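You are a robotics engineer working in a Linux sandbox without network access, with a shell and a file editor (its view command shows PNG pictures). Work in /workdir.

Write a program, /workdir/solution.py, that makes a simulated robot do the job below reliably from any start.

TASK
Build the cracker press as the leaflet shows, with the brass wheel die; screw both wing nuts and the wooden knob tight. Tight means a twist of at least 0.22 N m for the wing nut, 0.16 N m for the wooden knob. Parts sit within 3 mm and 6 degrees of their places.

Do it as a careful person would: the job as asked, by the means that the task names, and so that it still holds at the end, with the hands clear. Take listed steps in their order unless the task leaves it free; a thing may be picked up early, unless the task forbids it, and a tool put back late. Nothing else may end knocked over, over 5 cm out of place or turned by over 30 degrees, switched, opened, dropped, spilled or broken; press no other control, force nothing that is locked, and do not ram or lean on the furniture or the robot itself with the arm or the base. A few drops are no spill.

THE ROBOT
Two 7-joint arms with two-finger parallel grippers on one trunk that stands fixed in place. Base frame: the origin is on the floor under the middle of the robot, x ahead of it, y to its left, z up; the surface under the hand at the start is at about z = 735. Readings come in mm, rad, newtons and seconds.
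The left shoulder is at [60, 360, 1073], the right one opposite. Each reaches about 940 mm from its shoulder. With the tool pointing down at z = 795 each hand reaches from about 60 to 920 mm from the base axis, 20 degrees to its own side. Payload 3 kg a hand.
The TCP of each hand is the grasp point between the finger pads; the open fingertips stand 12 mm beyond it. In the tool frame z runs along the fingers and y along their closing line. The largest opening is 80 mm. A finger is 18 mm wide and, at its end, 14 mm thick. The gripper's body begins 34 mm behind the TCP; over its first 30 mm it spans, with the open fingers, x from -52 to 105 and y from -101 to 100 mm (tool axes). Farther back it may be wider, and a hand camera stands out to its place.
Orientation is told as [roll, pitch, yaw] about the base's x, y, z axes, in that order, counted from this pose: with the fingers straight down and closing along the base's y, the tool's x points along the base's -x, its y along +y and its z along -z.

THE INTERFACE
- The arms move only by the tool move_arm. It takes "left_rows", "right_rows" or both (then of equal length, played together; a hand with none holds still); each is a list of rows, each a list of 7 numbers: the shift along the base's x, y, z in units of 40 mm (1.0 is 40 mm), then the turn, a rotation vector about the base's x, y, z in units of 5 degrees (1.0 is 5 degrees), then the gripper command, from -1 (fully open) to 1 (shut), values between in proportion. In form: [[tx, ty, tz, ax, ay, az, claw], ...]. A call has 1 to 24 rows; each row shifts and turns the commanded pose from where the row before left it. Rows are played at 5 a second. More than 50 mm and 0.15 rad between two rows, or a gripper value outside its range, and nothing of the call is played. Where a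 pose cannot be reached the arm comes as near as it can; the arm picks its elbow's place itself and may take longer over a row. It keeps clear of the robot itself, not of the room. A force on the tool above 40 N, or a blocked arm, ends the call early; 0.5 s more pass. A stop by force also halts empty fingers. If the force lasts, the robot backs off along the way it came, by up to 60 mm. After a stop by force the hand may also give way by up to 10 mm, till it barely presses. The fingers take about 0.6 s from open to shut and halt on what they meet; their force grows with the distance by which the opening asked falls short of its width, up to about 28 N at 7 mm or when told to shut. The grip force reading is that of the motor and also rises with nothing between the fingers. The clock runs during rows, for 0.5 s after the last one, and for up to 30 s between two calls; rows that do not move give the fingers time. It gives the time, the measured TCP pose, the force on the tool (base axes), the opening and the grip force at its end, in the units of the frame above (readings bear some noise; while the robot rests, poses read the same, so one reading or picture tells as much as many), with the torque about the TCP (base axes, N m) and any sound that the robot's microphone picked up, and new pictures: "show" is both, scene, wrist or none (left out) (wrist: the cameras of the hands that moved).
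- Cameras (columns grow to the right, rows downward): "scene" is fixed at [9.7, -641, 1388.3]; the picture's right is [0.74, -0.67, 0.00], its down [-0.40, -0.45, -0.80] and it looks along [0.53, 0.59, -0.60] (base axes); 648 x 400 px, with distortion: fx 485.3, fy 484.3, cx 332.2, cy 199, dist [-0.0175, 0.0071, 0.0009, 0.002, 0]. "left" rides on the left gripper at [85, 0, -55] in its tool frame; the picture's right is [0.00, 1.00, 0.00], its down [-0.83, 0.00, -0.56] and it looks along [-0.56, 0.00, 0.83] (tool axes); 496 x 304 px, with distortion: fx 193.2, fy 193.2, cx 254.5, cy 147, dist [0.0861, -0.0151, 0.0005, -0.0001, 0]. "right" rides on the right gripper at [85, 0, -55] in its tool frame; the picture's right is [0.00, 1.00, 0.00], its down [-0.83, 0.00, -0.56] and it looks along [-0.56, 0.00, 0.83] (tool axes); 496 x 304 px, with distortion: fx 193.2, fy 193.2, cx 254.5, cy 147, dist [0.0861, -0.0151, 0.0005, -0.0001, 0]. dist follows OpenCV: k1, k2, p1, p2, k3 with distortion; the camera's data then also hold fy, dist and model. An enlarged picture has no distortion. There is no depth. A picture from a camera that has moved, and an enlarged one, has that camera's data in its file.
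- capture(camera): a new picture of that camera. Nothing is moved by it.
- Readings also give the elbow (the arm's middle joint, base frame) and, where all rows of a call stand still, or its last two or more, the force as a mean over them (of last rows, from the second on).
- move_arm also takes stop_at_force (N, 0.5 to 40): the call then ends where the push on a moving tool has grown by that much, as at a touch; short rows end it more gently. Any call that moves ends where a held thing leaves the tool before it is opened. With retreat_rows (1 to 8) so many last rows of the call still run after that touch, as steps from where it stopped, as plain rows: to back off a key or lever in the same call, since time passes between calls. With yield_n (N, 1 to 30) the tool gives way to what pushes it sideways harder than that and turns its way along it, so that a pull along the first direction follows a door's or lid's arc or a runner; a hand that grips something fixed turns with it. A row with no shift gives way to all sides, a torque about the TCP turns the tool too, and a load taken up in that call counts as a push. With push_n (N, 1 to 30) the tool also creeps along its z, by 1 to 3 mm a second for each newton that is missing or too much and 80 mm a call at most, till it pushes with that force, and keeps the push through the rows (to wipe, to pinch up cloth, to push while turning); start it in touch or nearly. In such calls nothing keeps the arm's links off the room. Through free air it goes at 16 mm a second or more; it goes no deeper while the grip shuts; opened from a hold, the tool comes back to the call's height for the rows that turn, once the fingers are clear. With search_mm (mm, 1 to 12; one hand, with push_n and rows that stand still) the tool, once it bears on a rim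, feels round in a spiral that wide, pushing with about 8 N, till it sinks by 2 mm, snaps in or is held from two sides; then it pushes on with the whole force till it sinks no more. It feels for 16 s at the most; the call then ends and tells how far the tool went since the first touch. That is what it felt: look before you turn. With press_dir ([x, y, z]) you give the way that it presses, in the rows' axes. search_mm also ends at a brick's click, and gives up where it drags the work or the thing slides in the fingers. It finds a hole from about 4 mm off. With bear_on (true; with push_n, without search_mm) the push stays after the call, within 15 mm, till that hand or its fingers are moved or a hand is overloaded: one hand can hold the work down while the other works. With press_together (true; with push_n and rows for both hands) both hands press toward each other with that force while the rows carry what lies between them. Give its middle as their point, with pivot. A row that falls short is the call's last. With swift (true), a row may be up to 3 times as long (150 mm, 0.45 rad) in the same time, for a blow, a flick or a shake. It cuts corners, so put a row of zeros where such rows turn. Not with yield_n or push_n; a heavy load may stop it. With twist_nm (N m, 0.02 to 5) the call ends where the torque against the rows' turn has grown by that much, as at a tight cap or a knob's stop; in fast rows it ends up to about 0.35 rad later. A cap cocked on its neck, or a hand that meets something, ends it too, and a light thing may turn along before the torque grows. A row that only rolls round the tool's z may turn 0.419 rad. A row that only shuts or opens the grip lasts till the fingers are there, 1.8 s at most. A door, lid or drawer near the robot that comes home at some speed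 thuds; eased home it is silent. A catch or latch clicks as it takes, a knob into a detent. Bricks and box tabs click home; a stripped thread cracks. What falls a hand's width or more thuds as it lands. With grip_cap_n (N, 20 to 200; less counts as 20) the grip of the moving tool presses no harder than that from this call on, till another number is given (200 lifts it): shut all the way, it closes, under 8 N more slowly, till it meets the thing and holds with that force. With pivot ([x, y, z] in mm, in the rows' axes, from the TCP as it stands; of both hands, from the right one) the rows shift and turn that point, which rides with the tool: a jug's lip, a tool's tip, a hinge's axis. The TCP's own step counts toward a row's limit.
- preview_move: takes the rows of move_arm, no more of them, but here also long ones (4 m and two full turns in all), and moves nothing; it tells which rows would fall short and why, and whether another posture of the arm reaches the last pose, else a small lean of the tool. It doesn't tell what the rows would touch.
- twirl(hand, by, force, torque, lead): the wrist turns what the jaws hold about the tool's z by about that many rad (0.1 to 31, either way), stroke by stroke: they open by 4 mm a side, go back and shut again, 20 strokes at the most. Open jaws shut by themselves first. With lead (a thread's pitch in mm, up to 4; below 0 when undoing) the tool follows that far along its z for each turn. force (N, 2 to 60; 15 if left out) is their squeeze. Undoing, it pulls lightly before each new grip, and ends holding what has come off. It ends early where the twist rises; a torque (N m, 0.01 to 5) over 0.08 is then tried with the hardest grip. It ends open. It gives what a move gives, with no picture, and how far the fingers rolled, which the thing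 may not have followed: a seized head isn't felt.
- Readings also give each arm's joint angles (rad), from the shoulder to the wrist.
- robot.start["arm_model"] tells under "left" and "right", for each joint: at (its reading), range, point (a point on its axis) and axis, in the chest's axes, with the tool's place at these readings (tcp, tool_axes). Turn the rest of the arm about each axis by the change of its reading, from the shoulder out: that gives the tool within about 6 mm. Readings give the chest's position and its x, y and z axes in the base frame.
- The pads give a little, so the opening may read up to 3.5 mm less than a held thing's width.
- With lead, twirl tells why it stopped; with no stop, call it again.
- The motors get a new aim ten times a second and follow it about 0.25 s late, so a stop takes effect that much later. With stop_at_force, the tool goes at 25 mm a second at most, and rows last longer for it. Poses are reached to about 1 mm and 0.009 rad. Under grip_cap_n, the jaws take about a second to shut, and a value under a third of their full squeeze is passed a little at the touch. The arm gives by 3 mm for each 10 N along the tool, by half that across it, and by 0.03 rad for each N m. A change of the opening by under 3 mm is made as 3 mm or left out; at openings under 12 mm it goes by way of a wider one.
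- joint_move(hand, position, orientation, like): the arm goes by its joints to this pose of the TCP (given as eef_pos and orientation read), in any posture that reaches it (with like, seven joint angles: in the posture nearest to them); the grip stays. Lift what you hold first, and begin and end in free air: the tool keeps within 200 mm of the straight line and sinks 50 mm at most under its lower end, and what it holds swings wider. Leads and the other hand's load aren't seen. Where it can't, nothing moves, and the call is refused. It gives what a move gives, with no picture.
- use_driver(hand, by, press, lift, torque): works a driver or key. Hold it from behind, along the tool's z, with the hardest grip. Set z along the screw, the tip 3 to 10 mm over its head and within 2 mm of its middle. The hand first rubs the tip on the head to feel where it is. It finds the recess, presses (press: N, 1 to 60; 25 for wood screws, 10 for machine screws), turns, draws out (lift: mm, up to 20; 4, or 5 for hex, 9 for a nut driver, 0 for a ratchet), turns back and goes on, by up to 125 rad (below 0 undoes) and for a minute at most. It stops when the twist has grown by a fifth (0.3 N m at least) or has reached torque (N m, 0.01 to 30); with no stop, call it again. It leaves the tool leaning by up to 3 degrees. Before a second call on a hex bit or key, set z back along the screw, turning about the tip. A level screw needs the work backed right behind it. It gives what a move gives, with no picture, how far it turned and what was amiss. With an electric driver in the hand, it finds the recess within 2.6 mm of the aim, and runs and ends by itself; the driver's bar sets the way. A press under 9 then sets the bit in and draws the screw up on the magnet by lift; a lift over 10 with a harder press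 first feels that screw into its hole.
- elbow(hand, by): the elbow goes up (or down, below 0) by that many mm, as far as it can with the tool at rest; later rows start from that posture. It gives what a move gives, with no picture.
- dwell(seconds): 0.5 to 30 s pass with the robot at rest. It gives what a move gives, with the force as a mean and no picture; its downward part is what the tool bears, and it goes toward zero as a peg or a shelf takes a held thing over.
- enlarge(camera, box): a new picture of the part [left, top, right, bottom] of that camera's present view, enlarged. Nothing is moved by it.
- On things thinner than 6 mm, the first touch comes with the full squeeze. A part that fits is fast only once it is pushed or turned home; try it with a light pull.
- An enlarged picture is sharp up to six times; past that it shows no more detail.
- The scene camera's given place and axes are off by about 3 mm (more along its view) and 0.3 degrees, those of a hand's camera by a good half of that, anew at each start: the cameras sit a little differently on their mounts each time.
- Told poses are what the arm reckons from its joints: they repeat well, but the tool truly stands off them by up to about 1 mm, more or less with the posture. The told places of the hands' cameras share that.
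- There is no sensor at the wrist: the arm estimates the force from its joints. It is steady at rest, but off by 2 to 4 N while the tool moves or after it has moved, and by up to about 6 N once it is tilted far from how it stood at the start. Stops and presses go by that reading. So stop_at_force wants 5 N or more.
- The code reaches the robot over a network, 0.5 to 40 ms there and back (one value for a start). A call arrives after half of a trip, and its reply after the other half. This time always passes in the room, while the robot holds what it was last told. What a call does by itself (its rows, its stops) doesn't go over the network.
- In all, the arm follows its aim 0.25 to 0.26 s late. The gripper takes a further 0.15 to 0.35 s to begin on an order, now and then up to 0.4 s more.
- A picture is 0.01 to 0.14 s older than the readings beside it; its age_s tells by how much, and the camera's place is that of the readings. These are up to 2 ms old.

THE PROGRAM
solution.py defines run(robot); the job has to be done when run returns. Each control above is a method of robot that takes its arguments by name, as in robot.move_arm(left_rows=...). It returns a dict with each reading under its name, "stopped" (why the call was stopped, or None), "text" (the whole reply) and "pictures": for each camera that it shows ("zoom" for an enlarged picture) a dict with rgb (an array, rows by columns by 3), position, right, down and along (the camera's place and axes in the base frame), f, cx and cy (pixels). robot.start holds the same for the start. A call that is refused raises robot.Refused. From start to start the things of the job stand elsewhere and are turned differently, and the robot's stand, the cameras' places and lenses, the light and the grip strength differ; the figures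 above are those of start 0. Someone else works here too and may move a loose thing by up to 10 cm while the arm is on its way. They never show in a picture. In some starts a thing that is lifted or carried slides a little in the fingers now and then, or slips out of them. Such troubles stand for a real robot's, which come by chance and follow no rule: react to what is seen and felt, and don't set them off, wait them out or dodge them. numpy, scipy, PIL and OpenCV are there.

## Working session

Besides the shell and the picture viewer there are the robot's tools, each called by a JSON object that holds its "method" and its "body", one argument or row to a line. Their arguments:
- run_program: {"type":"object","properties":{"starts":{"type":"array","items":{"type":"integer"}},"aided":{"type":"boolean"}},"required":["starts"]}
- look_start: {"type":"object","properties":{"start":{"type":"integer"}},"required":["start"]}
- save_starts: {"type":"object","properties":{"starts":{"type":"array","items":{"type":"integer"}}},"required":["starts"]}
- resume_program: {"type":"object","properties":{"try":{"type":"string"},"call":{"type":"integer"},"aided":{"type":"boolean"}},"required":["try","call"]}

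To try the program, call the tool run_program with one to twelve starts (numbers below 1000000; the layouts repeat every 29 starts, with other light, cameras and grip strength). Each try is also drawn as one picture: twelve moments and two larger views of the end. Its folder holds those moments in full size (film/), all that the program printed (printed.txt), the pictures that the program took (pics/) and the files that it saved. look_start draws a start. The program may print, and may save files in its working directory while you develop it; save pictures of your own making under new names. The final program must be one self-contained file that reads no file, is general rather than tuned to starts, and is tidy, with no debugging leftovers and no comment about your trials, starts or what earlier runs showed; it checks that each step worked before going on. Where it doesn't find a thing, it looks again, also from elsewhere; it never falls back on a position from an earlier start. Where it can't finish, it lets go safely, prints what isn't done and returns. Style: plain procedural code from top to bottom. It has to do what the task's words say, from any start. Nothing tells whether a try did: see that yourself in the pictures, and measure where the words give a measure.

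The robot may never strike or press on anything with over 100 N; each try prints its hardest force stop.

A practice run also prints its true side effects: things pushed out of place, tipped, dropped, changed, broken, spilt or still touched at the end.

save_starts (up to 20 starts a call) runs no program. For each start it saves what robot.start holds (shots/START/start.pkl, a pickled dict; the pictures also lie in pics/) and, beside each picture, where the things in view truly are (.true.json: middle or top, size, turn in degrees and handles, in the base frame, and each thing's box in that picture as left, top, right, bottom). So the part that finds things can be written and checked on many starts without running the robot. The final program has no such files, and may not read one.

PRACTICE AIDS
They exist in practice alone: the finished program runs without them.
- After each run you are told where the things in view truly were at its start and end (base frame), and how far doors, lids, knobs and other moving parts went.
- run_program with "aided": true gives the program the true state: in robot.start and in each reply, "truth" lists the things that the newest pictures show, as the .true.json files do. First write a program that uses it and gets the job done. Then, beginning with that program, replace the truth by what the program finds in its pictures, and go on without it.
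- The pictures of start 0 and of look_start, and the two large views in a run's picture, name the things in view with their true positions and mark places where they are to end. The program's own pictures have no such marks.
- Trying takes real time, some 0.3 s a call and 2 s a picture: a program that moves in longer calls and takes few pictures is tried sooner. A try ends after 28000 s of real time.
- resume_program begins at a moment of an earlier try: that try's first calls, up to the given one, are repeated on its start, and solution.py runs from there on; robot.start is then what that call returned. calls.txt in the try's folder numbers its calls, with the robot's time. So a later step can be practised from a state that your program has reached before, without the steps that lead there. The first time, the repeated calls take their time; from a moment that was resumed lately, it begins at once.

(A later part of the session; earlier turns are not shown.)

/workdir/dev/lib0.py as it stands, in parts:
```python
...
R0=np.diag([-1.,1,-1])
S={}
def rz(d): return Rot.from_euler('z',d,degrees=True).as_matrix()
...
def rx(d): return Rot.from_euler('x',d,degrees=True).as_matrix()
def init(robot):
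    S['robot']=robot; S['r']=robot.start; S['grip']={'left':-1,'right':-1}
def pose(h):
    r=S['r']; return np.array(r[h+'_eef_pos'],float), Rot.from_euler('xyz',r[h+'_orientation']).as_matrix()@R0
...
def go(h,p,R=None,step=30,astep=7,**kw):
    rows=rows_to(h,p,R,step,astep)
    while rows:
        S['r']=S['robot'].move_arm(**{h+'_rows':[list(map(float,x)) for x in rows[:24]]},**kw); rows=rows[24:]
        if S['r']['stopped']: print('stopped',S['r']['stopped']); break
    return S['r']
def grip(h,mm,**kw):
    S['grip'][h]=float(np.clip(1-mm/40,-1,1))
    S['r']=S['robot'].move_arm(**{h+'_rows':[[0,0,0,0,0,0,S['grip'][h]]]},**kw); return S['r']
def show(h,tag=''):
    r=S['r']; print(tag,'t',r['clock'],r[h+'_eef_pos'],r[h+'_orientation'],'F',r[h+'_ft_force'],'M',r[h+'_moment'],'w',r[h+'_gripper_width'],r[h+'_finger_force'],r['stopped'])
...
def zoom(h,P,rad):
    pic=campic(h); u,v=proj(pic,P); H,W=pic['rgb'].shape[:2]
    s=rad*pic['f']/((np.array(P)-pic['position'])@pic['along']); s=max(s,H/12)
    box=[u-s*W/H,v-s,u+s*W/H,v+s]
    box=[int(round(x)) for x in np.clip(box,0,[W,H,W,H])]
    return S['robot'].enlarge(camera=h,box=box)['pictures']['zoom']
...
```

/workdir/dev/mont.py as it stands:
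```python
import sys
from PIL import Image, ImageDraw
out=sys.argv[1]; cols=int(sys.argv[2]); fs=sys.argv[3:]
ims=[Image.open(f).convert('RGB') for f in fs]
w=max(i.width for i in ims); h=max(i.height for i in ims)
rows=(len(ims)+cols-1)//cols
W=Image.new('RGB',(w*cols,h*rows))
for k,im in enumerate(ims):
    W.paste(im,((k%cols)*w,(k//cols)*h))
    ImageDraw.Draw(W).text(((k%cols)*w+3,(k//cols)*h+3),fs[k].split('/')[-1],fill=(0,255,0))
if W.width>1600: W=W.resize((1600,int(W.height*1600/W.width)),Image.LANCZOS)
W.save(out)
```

View /workdir/dev/m.png

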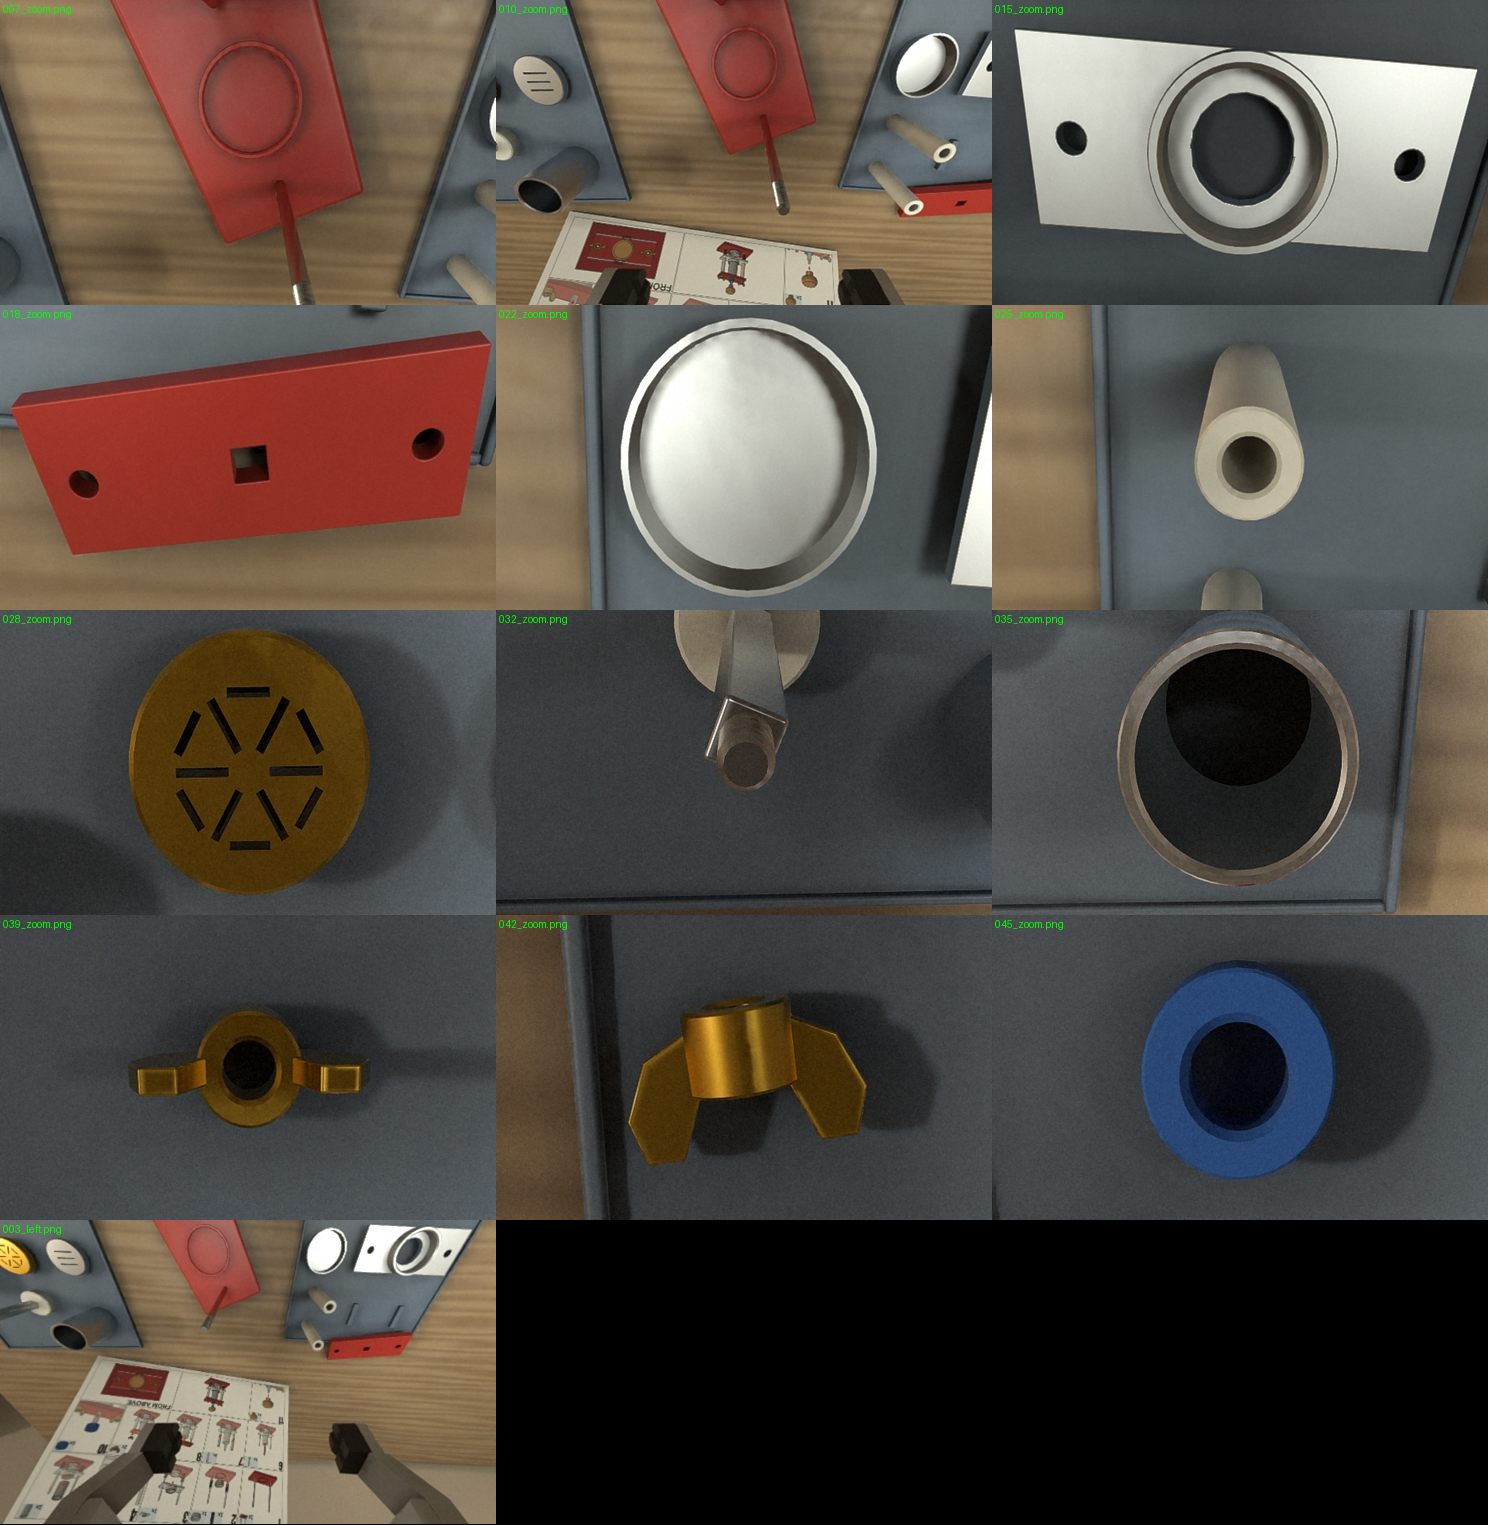

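```bash
cd /workdir; cat > dev/io0.py <<'EOF'
import json,numpy as np,cv2
from PIL import Image
def load(path):
    j=json.load(open(path[:-4]+'.json')); pic={k:(np.array(v,float) if isinstance(v,list) else v) for k,v in j.items()}
    pic['rgb']=np.array(Image.open(path).convert('RGB')); return pic
def proj(pic,P):
    d=np.array(P,float)-pic['position']; x=d@pic['right']/(d@pic['along']); y=d@pic['down']/(d@pic['along'])
    k=pic.get('dist',[0]*5); r2=x*x+y*y; g=1+k[0]*r2+k[1]*r2*r2
    return np.stack([pic['cx']+pic['f']*(x*g+2*k[2]*x*y+k[3]*(r2+2*x*x)),pic['cy']+pic.get('fy',pic['f'])*(y*g+k[2]*(r2+2*y*y)+2*k[3]*x*y)],-1)
def ortho(pic,c,u,v,hw,hh,s,grid=5):
    a=np.arange(-hw*s,hw*s+1)/s; b=np.arange(-hh*s,hh*s+1)/s
    P=np.array(c,float)+a[None,:,None]*np.array(u,float)-b[:,None,None]*np.array(v,float)
    uv=proj(pic,P).astype(np.float32)
    im=cv2.remap(pic['rgb'],uv[...,0],uv[...,1],cv2.INTER_CUBIC)
    if grid:
        for x in range(-int(hw//grid)*grid,hw+1,grid):
            for y in range(-int(hh//grid)*grid,hh+1,grid):
                cv2.circle(im,(int((x+hw)*s),int((y+hh)*s)),1,(0,255,0) if x and y else (255,0,255),-1)
    return im
def U(d): return np.array([np.cos(np.radians(d)),np.sin(np.radians(d)),0])
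EOF
cat > dev/t.py <<'EOF'
from io0 import *
d='../runs/005_start0/pics/'
L=[('015',[542,229,759],-94,75,32,7),('018',[704,224,757],-83,75,32,7)]
ims=[]
im=ortho(load(d+'015_zoom.png'),[542,229,757],U(-94),U(-4),75,32,8); ims.append(im)
row=[]
row.append(ortho(load(d+'025_zoom.png'),[598,104,831],U(0),U(90),12,12,16,grid=2))
row.append(ortho(load(d+'032_zoom.png'),[622,-368,869],U(-112),U(-22),12,12,16,grid=2))
row.append(ortho(load(d+'045_zoom.png'),[477,-437,755],U(0),U(90),16,16,12,grid=2))
r=np.hstack(row); r=np.pad(r,((0,0),(0,ims[0].shape[1]-r.shape[1]),(0,0))); ims.append(r)
row=[]
row.append(ortho(load(d+'042_zoom.png'),[515,-459,751.5],U(98),U(188),22,16,12,grid=2))
row.append(ortho(load(d+'039_zoom.png'),[476,-357,754],U(-89),U(1),22,16,12,grid=2))
r=np.hstack(row); r=np.pad(r,((0,0),(0,ims[0].shape[1]-r.shape[1]),(0,0))); ims.append(r)
Image.fromarray(np.vstack(ims)).save('m.png')
EOF
cd dev; python3 t.py; cd ..
cat > dev/e2.py <<'EOF'
def run(robot):
    init(robot)
    go('left',[560,200,1000],R0)
    go('right',[560,-200,1000],R0)
    go('right',[560,-130,1040],rx(90)@R0)
    show('right'); print(S['r']['text'])
    robot.capture(camera='right')
    grip('left',30)
    zoom('right',[560,200,1060],130)
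    zoom('right',[560,200,1020],40)
    go('left',[560,200,1000],rz(90)@R0)
    zoom('right',[560,200,1060],130)
    zoom('right',[560,200,1020],40)
    go('left',[560,200,1000],rz(-90)@R0)
    zoom('right',[560,200,1060],130)
    zoom('scene',[560,200,1060],130)
    go('left',[500,400,1100],R0)
    go('right',[400,-330,1000],rx(70)@R0)
    go('right',[500,-250,900],rx(70)@R0)
    print(S['r']['text'])
    zoom('right',[538,-72,830],110)
    b=np.array([538,-72,915.]); u=rz(22)@[1,0,0]
    zoom('right',b-55*u,10)
    zoom('scene',[585,-447,761],10)
    zoom('scene',[622,-368,860],10)
    zoom('scene',[542,229,761],10)
EOF
cat dev/lib0.py dev/e2.py > solution.py
```

```text
(no output)
```

View /workdir/dev/m.png

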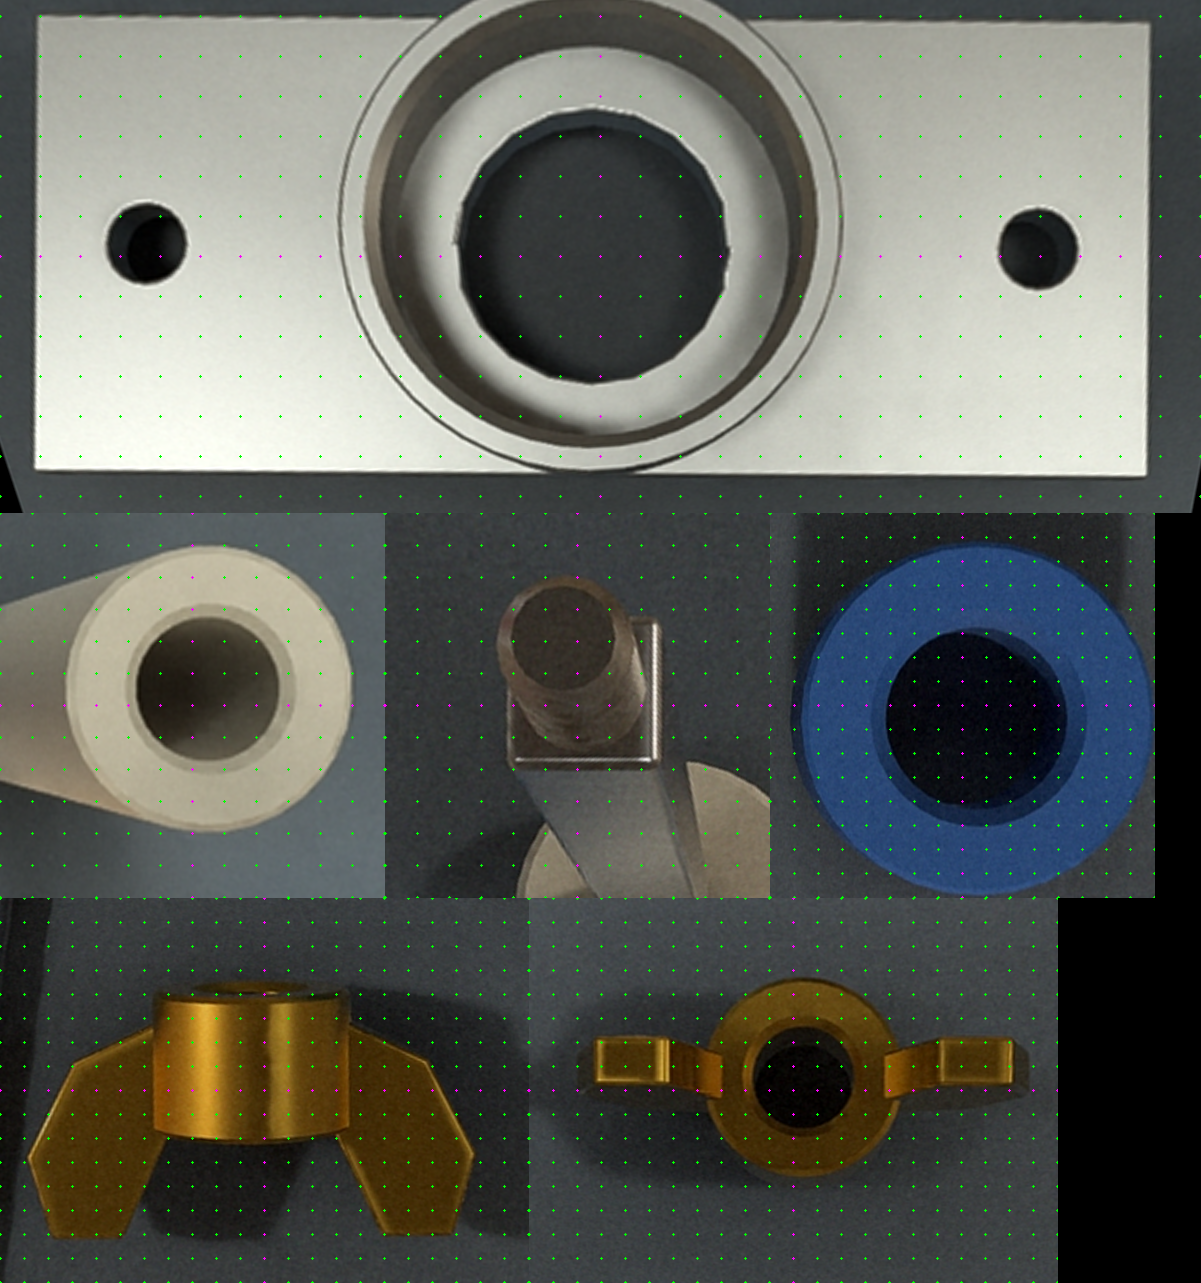

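{"method": "run_program", "body": {
  "starts": [0]
}}

```text
start 0: the program ran to its end; ended at 25 s after 22 calls; force stops 0; side effects: none; picture: runs/006_start0/film.png
truly, at the start (base frame, mm): press base middle [538.0, -72.0, 830.0], turned -158.0 degrees; steel drip dish middle [539.0, 108.0, 750.0], turned -73.0 degrees; short black spacer middle [433.0, 117.0, 764.0], turned 180.0 degrees; long white spacer middle [598.0, 104.0, 786.0], turned -94.0 degrees; short black spacer middle [481.0, 228.0, 764.0], turned -152.0 degrees; long white spacer middle [658.0, 100.0, 786.0], turned -94.0 degrees; die holder middle [542.0, 229.0, 761.0], turned -94.0 degrees; red top plate middle [704.0, 224.0, 751.0], turned -83.0 degrees; brass wheel die middle [554.0, -361.0, 752.0], turned -89.0 degrees; press barrel middle [652.0, -284.0, 781.0], turned -89.0 degrees; plunger middle [622.0, -368.0, 811.0], turned -112.0 degrees; blue stop ring middle [477.0, -437.0, 748.0], turned -89.0 degrees; wing nut middle [515.0, -459.0, 749.0], turned 98.0 degrees; wing nut middle [476.0, -357.0, 751.0], turned -89.0 degrees; wooden knob middle [585.0, -447.0, 761.0], turned 83.0 degrees; press parts tray middle [559.0, 193.0, 747.0], turned -94.0 degrees
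truly, at the end (base frame, mm): press base middle [538.0, -72.0, 830.0], turned -158.0 degrees; steel drip dish middle [539.0, 108.0, 750.0], turned -73.0 degrees; short black spacer middle [433.0, 117.0, 764.0], turned 180.0 degrees; long white spacer middle [598.0, 104.0, 786.0], turned -94.0 degrees; short black spacer middle [481.0, 228.0, 764.0], turned -152.0 degrees; long white spacer middle [658.0, 100.0, 786.0], turned -94.0 degrees; die holder middle [542.0, 229.0, 761.0], turned -94.0 degrees; red top plate middle [704.0, 224.0, 751.0], turned -83.0 degrees; brass wheel die middle [554.0, -361.0, 752.0], turned -89.0 degrees; press barrel middle [652.0, -284.0, 781.0], turned -89.0 degrees; plunger middle [622.0, -368.0, 811.0], turned -112.0 degrees; blue stop ring middle [477.0, -437.0, 748.0], turned -89.0 degrees; wing nut middle [515.0, -459.0, 749.0], turned 98.0 degrees; wing nut middle [476.0, -357.0, 751.0], turned -89.0 degrees; wooden knob middle [585.0, -447.0, 761.0], turned 83.0 degrees; steel ribbon die middle [552.0, -283.0, 752.0], turned -89.0 degrees
 t 5.7 [560.1, -129.5, 1040.2] [1.571, -0.005, -0.002] F [1.4, 0.8, 0.2] M [-0.28, -0.42, -0.17] w 79.9 0.0 None
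clock: 5.7
left_eef_pos: [559.5, 200.2, 1000.0]
left_orientation: [0.0, 0.0, 0.0]
left_ft_force: [0.6, -0.5, -0.8]
left_moment: [0.12, -0.01, 0.07]
left_gripper_width: 79.9
left_finger_force: 0.1
left_joint angles: [0.25, 0.016, 0.061, 2.244, -0.002, 0.881, 0.311]
left_elbow: [143.9, 334.1, 1387.9]
right_eef_pos: [560.1, -129.5, 1040.2]
right_orientation: [1.571, -0.005, -0.002]
right_ft_force: [1.4, 0.8, 0.2]
right_moment: [-0.28, -0.42, -0.17]
right_gripper_width: 79.9
right_finger_force: 0.0
right_joint angles: [-0.023, 0.213, 0.08, 2.274, 1.606, 1.522, -0.922]
right_elbow: [207.0, -357.1, 1364.1]
right joints allow a turn about the tool's z of: [2.967, -2.618]
chest position: [0.1, 0.1, 1072.8]
chest axes: [[1.0, 0.0, -0.0001], [0.0, 1.0, 0.0], [0.0001, 0.0, 1.0]]
clock: 25.4
left_eef_pos: [499.5, 398.8, 1100.0]
left_orientation: [-0.002, 0.0, 0.002]
left_ft_force: [-0.3, -0.3, -1.4]
left_moment: [0.02, -0.1, 0.19]
left_gripper_width: 29.8
left_finger_force: 0.2
left_joint angles: [1.63, 1.004, -2.053, 2.288, 0.846, 1.513, -0.775]
left_elbow: [118.1, 109.9, 1275.0]
right_eef_pos: [499.2, -249.0, 899.8]
right_orientation: [1.218, 0.002, 0.004]
right_ft_force: [0.6, 1.3, 0.1]
right_moment: [-0.34, -0.42, 0.07]
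right_gripper_width: 79.9
right_finger_force: 0.1
right_joint angles: [-0.12, 0.272, -0.021, 2.423, 1.292, 1.319, -1.112]
right_elbow: [222.9, -381.0, 1354.9]
right joints allow a turn about the tool's z of: [3.142, -2.443]
chest position: [-0.2, 0.0, 1072.8]
chest axes: [[1.0, 0.0, 0.0002], [0.0, 1.0, 0.0001], [-0.0002, -0.0001, 1.0]]
```

```bash
cd /workdir; d=$(ls -d runs/* | tail -1); python3 - <<EOF
import glob
from PIL import Image
import subprocess
fs=sorted(glob.glob('$d/pics/*zoom.png'))
W=Image.new('RGB',(496*3,305*4))
for k,f in enumerate(fs): W.paste(Image.open(f).resize((496,305),Image.LANCZOS),((k%3)*496,(k//3)*305))
W.save('dev/m.png'); print(fs)
EOF
```

```text
['runs/006_start0/pics/007_zoom.png', 'runs/006_start0/pics/008_zoom.png', 'runs/006_start0/pics/010_zoom.png', 'runs/006_start0/pics/011_zoom.png', 'runs/006_start0/pics/015_zoom.png', 'runs/006_start0/pics/016_zoom.png', 'runs/006_start0/pics/021_zoom.png', 'runs/006_start0/pics/022_zoom.png', 'runs/006_start0/pics/023_zoom.png', 'runs/006_start0/pics/024_zoom.png', 'runs/006_start0/pics/025_zoom.png']
```

View /workdir/dev/m.png

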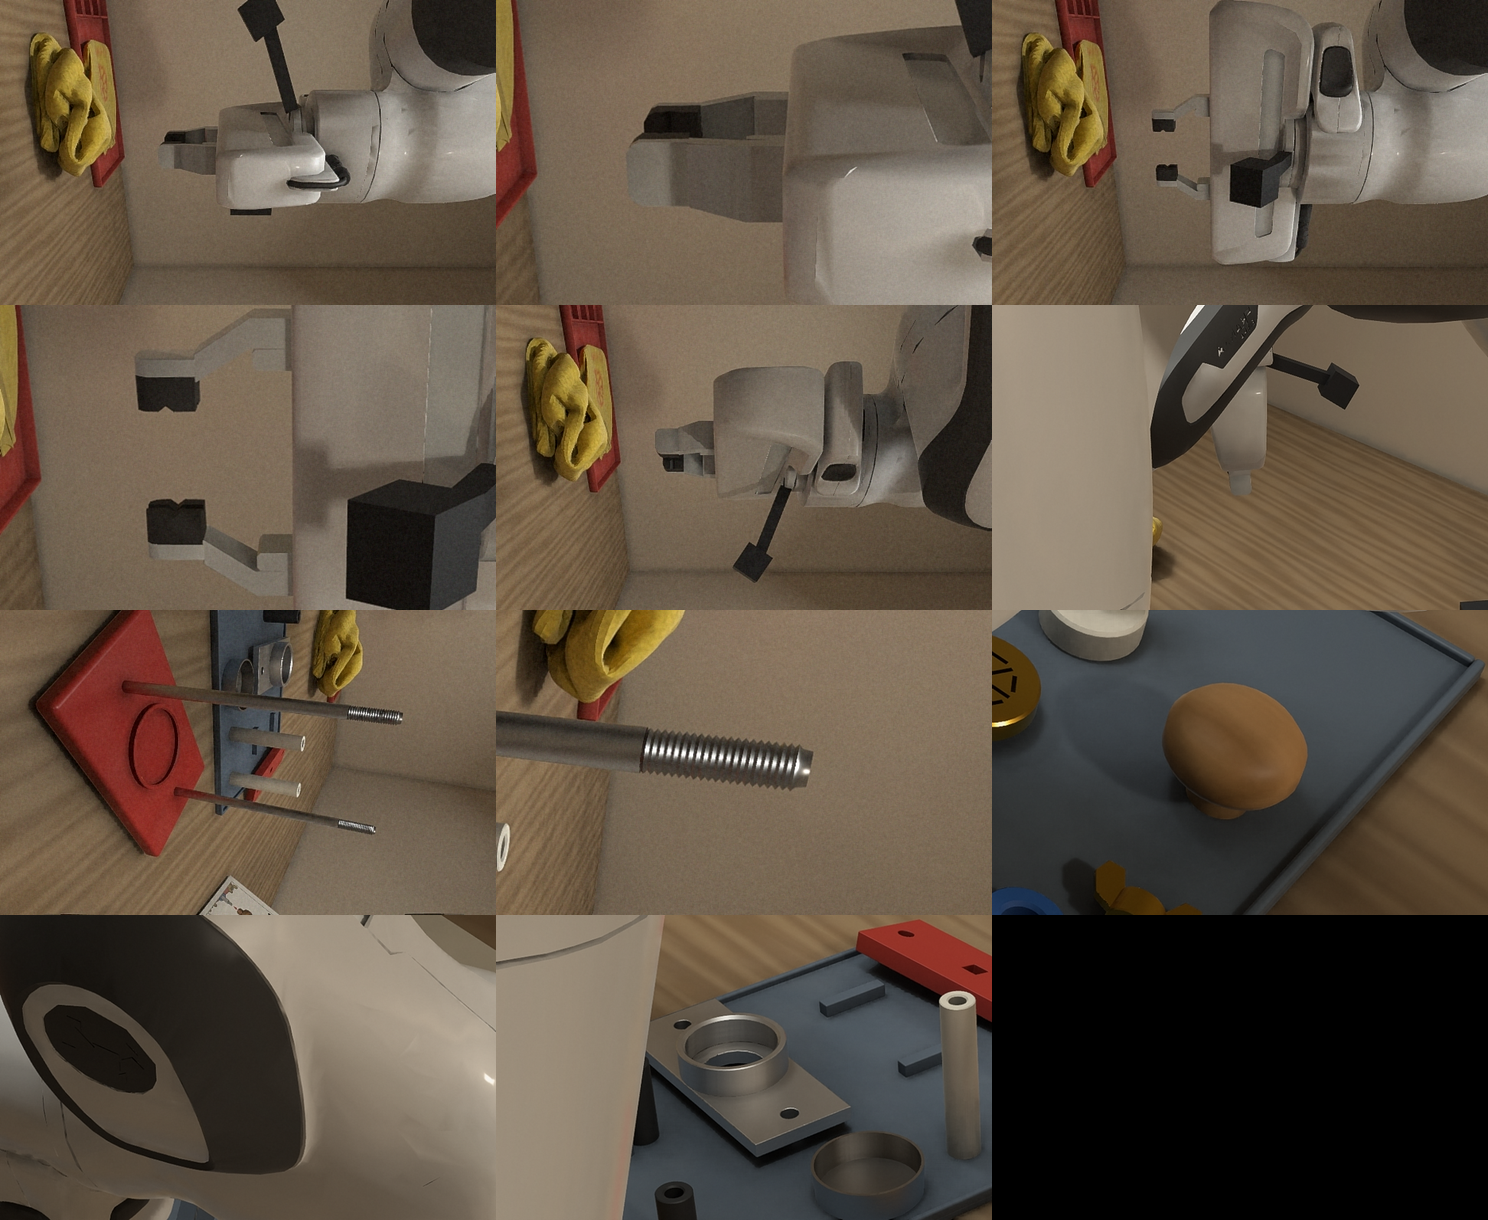

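```bash
cd /workdir/dev; cat > t.py <<'EOF'
from io0 import *
d='../runs/006_start0/pics/'
# side views of the left hand: TCP (560,200,1000)
a=ortho(load(d+'007_zoom.png'),[560,200,1085],[-1,0,0],[0,0,1],120,110,3,grid=10)
b=ortho(load(d+'010_zoom.png'),[560,200,1085],[-1,0,0],[0,0,1],120,110,3,grid=10)
c=ortho(load(d+'011_zoom.png'),[560,191,1010],[-1,0,0],[0,0,1],48,30,10,grid=2)
e=ortho(load(d+'008_zoom.png'),[560,175,1010],[-1,0,0],[0,0,1],24,30,10,grid=2)
r1=np.hstack([a,b]); r2=np.hstack([c,e]); r2=r2[:,:r1.shape[1]]
Image.fromarray(np.vstack([r1,r2])).save('m.png')
u=U(22); b0=np.array([538,-72,0.])
p=load(d+'021_zoom.png')
a=ortho(p,b0+[0,0,835],u,[0,0,1],90,100,4,grid=10)
p=load(d+'022_zoom.png')
b=ortho(p,b0-56*u+[0,0,910],u,[0,0,1],10,20,20,grid=2)
p=load('../runs/005_start0/pics/007_zoom.png')
c=ortho(p,b0+[0,0,751]+20*u,U(112),-u,60,80,5,grid=5)[:,40:-40]
Image.fromarray(np.hstack([a,b,c])).save('m2.png')
EOF
python3 t.py
```

```text
(no output)
```

View /workdir/dev/m.png

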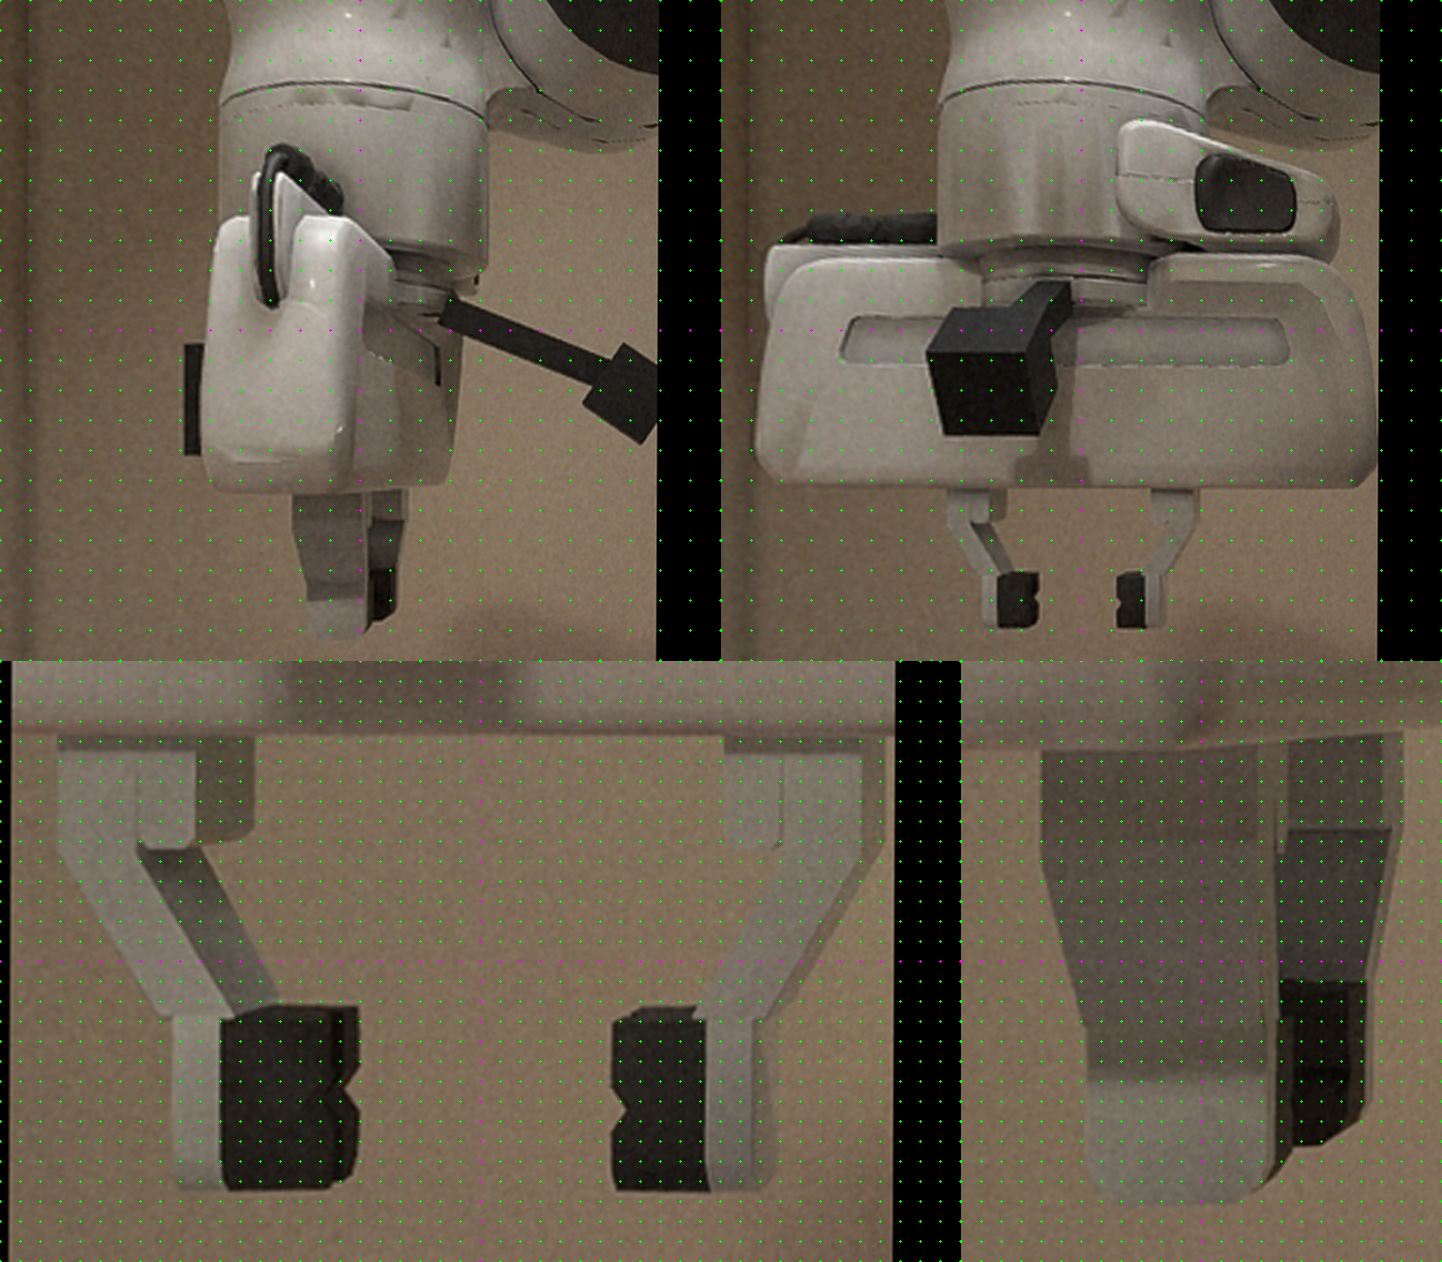

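View /workdir/dev/m2.png

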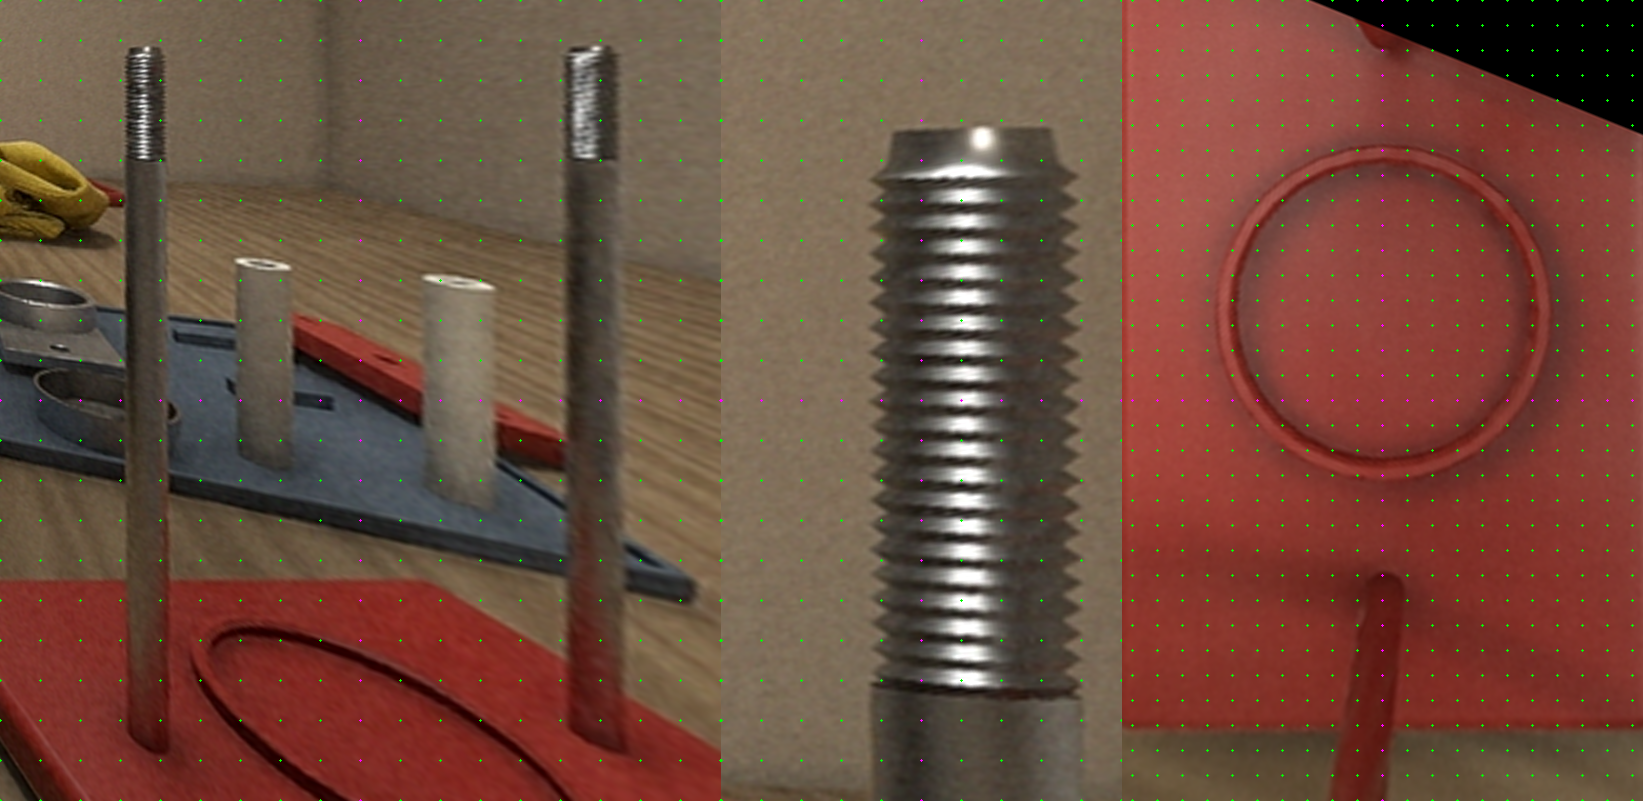

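```bash
cd /workdir
cat > dev/e3.py <<'EOF'
def run(robot):
    init(robot)
    rng=np.random.default_rng(0)
    for k in range(3):
        t=np.array([560,200,1000])+rng.uniform(-60,60,3); R=rz(rng.uniform(-60,30))@R0
        for j in range(4):
            go('left',t,R); p,Rm=pose('left'); print(k,j,np.round(p-t,2),np.round(Rot.from_matrix(Rm@R.T).as_rotvec()*1000,1),S['r']['left_ft_force'])
        S['r']=robot.move_arm(left_rows=[[0,0,0,0,0,0,-1]]*3); p,Rm=pose('left'); print('zero',np.round(p-t,2),np.round(Rot.from_matrix(Rm@R.T).as_rotvec()*1000,1),S['r']['left_ft_force'])
    print(S['r']['text'][-300:], [k for k in S['r'] if k not in robot.start])
    go('left',[560,200,1000],R0)
    go('right',[560,-200,1000],R0)
    go('right',[645,-200,1040],rx(90)@R0)
    for y in (0,-90,-170):
        go('left',[560,200,1000],rz(y)@R0); print(S['r']['left_joint angles'])
        zoom('right',[560,200,1080],120)
    go('left',[560,200,1000],R0)
    go('right',[560,-200,1000],R0)
    go('left',[645,200,1040],rx(-90)@R0)
    for y in (0,90,170):
        go('right',[560,-200,1000],rz(y)@R0); print(S['r']['right_joint angles'])
        zoom('left',[560,-200,1080],120)
    r=robot.preview_move(right_rows=[[9,0,-5,0,0,0,-1]]); print(r)
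EOF
cat dev/lib0.py dev/e3.py > solution.py
```

```text
(no output)
```

{"method": "run_program", "body": {
  "starts": [0]
}}

```text
start 0: the program ran to its end; ended at 51 s after 35 calls; force stops 0; side effects: none; picture: runs/007_start0/film.png
truly, at the start (base frame, mm): press base middle [538.0, -72.0, 830.0], turned -158.0 degrees; steel drip dish middle [539.0, 108.0, 750.0], turned -73.0 degrees; short black spacer middle [433.0, 117.0, 764.0], turned 180.0 degrees; long white spacer middle [598.0, 104.0, 786.0], turned -94.0 degrees; short black spacer middle [481.0, 228.0, 764.0], turned -152.0 degrees; long white spacer middle [658.0, 100.0, 786.0], turned -94.0 degrees; die holder middle [542.0, 229.0, 761.0], turned -94.0 degrees; red top plate middle [704.0, 224.0, 751.0], turned -83.0 degrees; brass wheel die middle [554.0, -361.0, 752.0], turned -89.0 degrees; press barrel middle [652.0, -284.0, 781.0], turned -89.0 degrees; plunger middle [622.0, -368.0, 811.0], turned -112.0 degrees; blue stop ring middle [477.0, -437.0, 748.0], turned -89.0 degrees; wing nut middle [515.0, -459.0, 749.0], turned 98.0 degrees; wing nut middle [476.0, -357.0, 751.0], turned -89.0 degrees; wooden knob middle [585.0, -447.0, 761.0], turned 83.0 degrees; press parts tray middle [559.0, 193.0, 747.0], turned -94.0 degrees
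truly, at the end (base frame, mm): press base middle [538.0, -72.0, 830.0], turned -158.0 degrees; steel drip dish middle [539.0, 108.0, 750.0], turned -73.0 degrees; short black spacer middle [433.0, 117.0, 764.0], turned 180.0 degrees; long white spacer middle [598.0, 104.0, 786.0], turned -94.0 degrees; short black spacer middle [481.0, 228.0, 764.0], turned -152.0 degrees; long white spacer middle [658.0, 100.0, 786.0], turned -94.0 degrees; die holder middle [542.0, 229.0, 761.0], turned -94.0 degrees; red top plate middle [704.0, 224.0, 751.0], turned -83.0 degrees; brass wheel die middle [554.0, -361.0, 752.0], turned -89.0 degrees; press barrel middle [652.0, -284.0, 781.0], turned -89.0 degrees; plunger middle [622.0, -368.0, 811.0], turned -112.0 degrees; blue stop ring middle [477.0, -437.0, 748.0], turned -89.0 degrees; wing nut middle [515.0, -459.0, 749.0], turned 98.0 degrees; wing nut middle [476.0, -357.0, 751.0], turned -89.0 degrees; wooden knob middle [585.0, -447.0, 761.0], turned 83.0 degrees; steel ribbon die middle [552.0, -283.0, 752.0], turned -89.0 degrees
0 0 [ 0.56 -0.07  0.38] [ 1.  -1.7 -3.8] [0.3, 0.1, -0.3]
0 1 [ 0.06  0.33 -0.62] [ 1.1 -1.7  7.2] [-0.2, -0.3, -0.5]
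0 2 [-0.74 -0.67 -0.42] [-5.4  4.9 -1.8] [-0.3, 0.1, -0.2]
0 3 [-0.14  0.03  0.58] [ 1.  -1.7 -1.8] [-0.3, 0.2, -0.4]
zero [-0.04 -0.07  0.58] [ 0.   0.  -1.8] [-0.2, 0.1, -0.3]
1 0 [ 0.31  0.57 -0.1 ] [4.5 5.5 4.3] [-0.2, 0.2, -0.7]
1 1 [-0.79 -0.23 -0.2 ] [-2.  -0.2  2.3] [0.0, 0.6, -0.4]
1 2 [ 0.61 -0.03 -0.5 ] [-1.  -0.1 -6.7] [-0.5, 1.0, -0.9]
1 3 [0.71 0.17 0.9 ] [-2.  -0.2  2.3] [-0.1, 0.6, -1.1]
zero [0.71 0.17 0.8 ] [-2.  -0.2  2.3] [-0.2, 0.7, -1.4]
2 0 [-0.43  0.09 -1.5 ] [-5.3 -0.8 -1.1] [-0.4, 0.4, -1.0]
2 1 [-0.43  0.09  1.  ] [ 1.8 -7.1  0.9] [0.1, 1.2, -0.7]
2 2 [-0.23 -0.11 -0.4 ] [0.6 5.  0.9] [0.6, 0.9, -0.7]
2 3 [-0.33 -0.11 -0.3 ] [0.6 5.  0.9] [0.3, 0.8, -0.5]
zero [-0.33 -0.11 -0.3 ] [0.6 5.  0.9] [0.5, 0.8, -0.4]
 79.9
right_finger_force: 0.0
right_joint angles: [0.096, -0.279, 0.089, 2.325, 0.028, 1.094, 0.171]
right_elbow: [51.1, -353.0, 1398.9]
left joints allow a turn about the tool's z of: [2.793, -2.793]
chest position: [-0.0, 0.1, 1072.8]
chest axes: [[1.0, 0.0, 0.0], [0.0, 1.0, 0.0], [0.0, 0.0, 1.0]] ['left_mean force', 'right_mean force', "left joints allow a turn about the tool's z of"]
[0.234, 0.016, 0.075, 2.244, 0.003, 0.878, 0.304]
[0.216, 0.019, 0.094, 2.241, -0.003, 0.881, -1.258]
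[0.201, 0.019, 0.108, 2.239, -0.005, 0.887, -2.651]
[0.15, 0.017, 0.159, 2.244, -0.002, 0.878, 0.307]
[0.138, 0.016, 0.169, 2.246, -0.002, 0.876, -1.258]
[0.129, 0.016, 0.182, 2.248, -0.007, 0.873, -2.651]
{'stopped': None, 'text': 'right hand would fall short: row 1 (row 1: the arm is stretched; short by 78.0 mm and 0.0 rad; no clear posture reaches the last pose from here)', 'right hand would fall short': 'row 1 (row 1: the arm is stretched; short by 78.0 mm and 0.0 rad; no clear posture reaches the last pose from here)', 'pictures': {}}
```

```bash
cd /workdir; d=$(ls -d runs/* | tail -1); python3 dev/mont.py dev/m.png 3 $d/pics/*zoom.png
```

```text
(no output)
```

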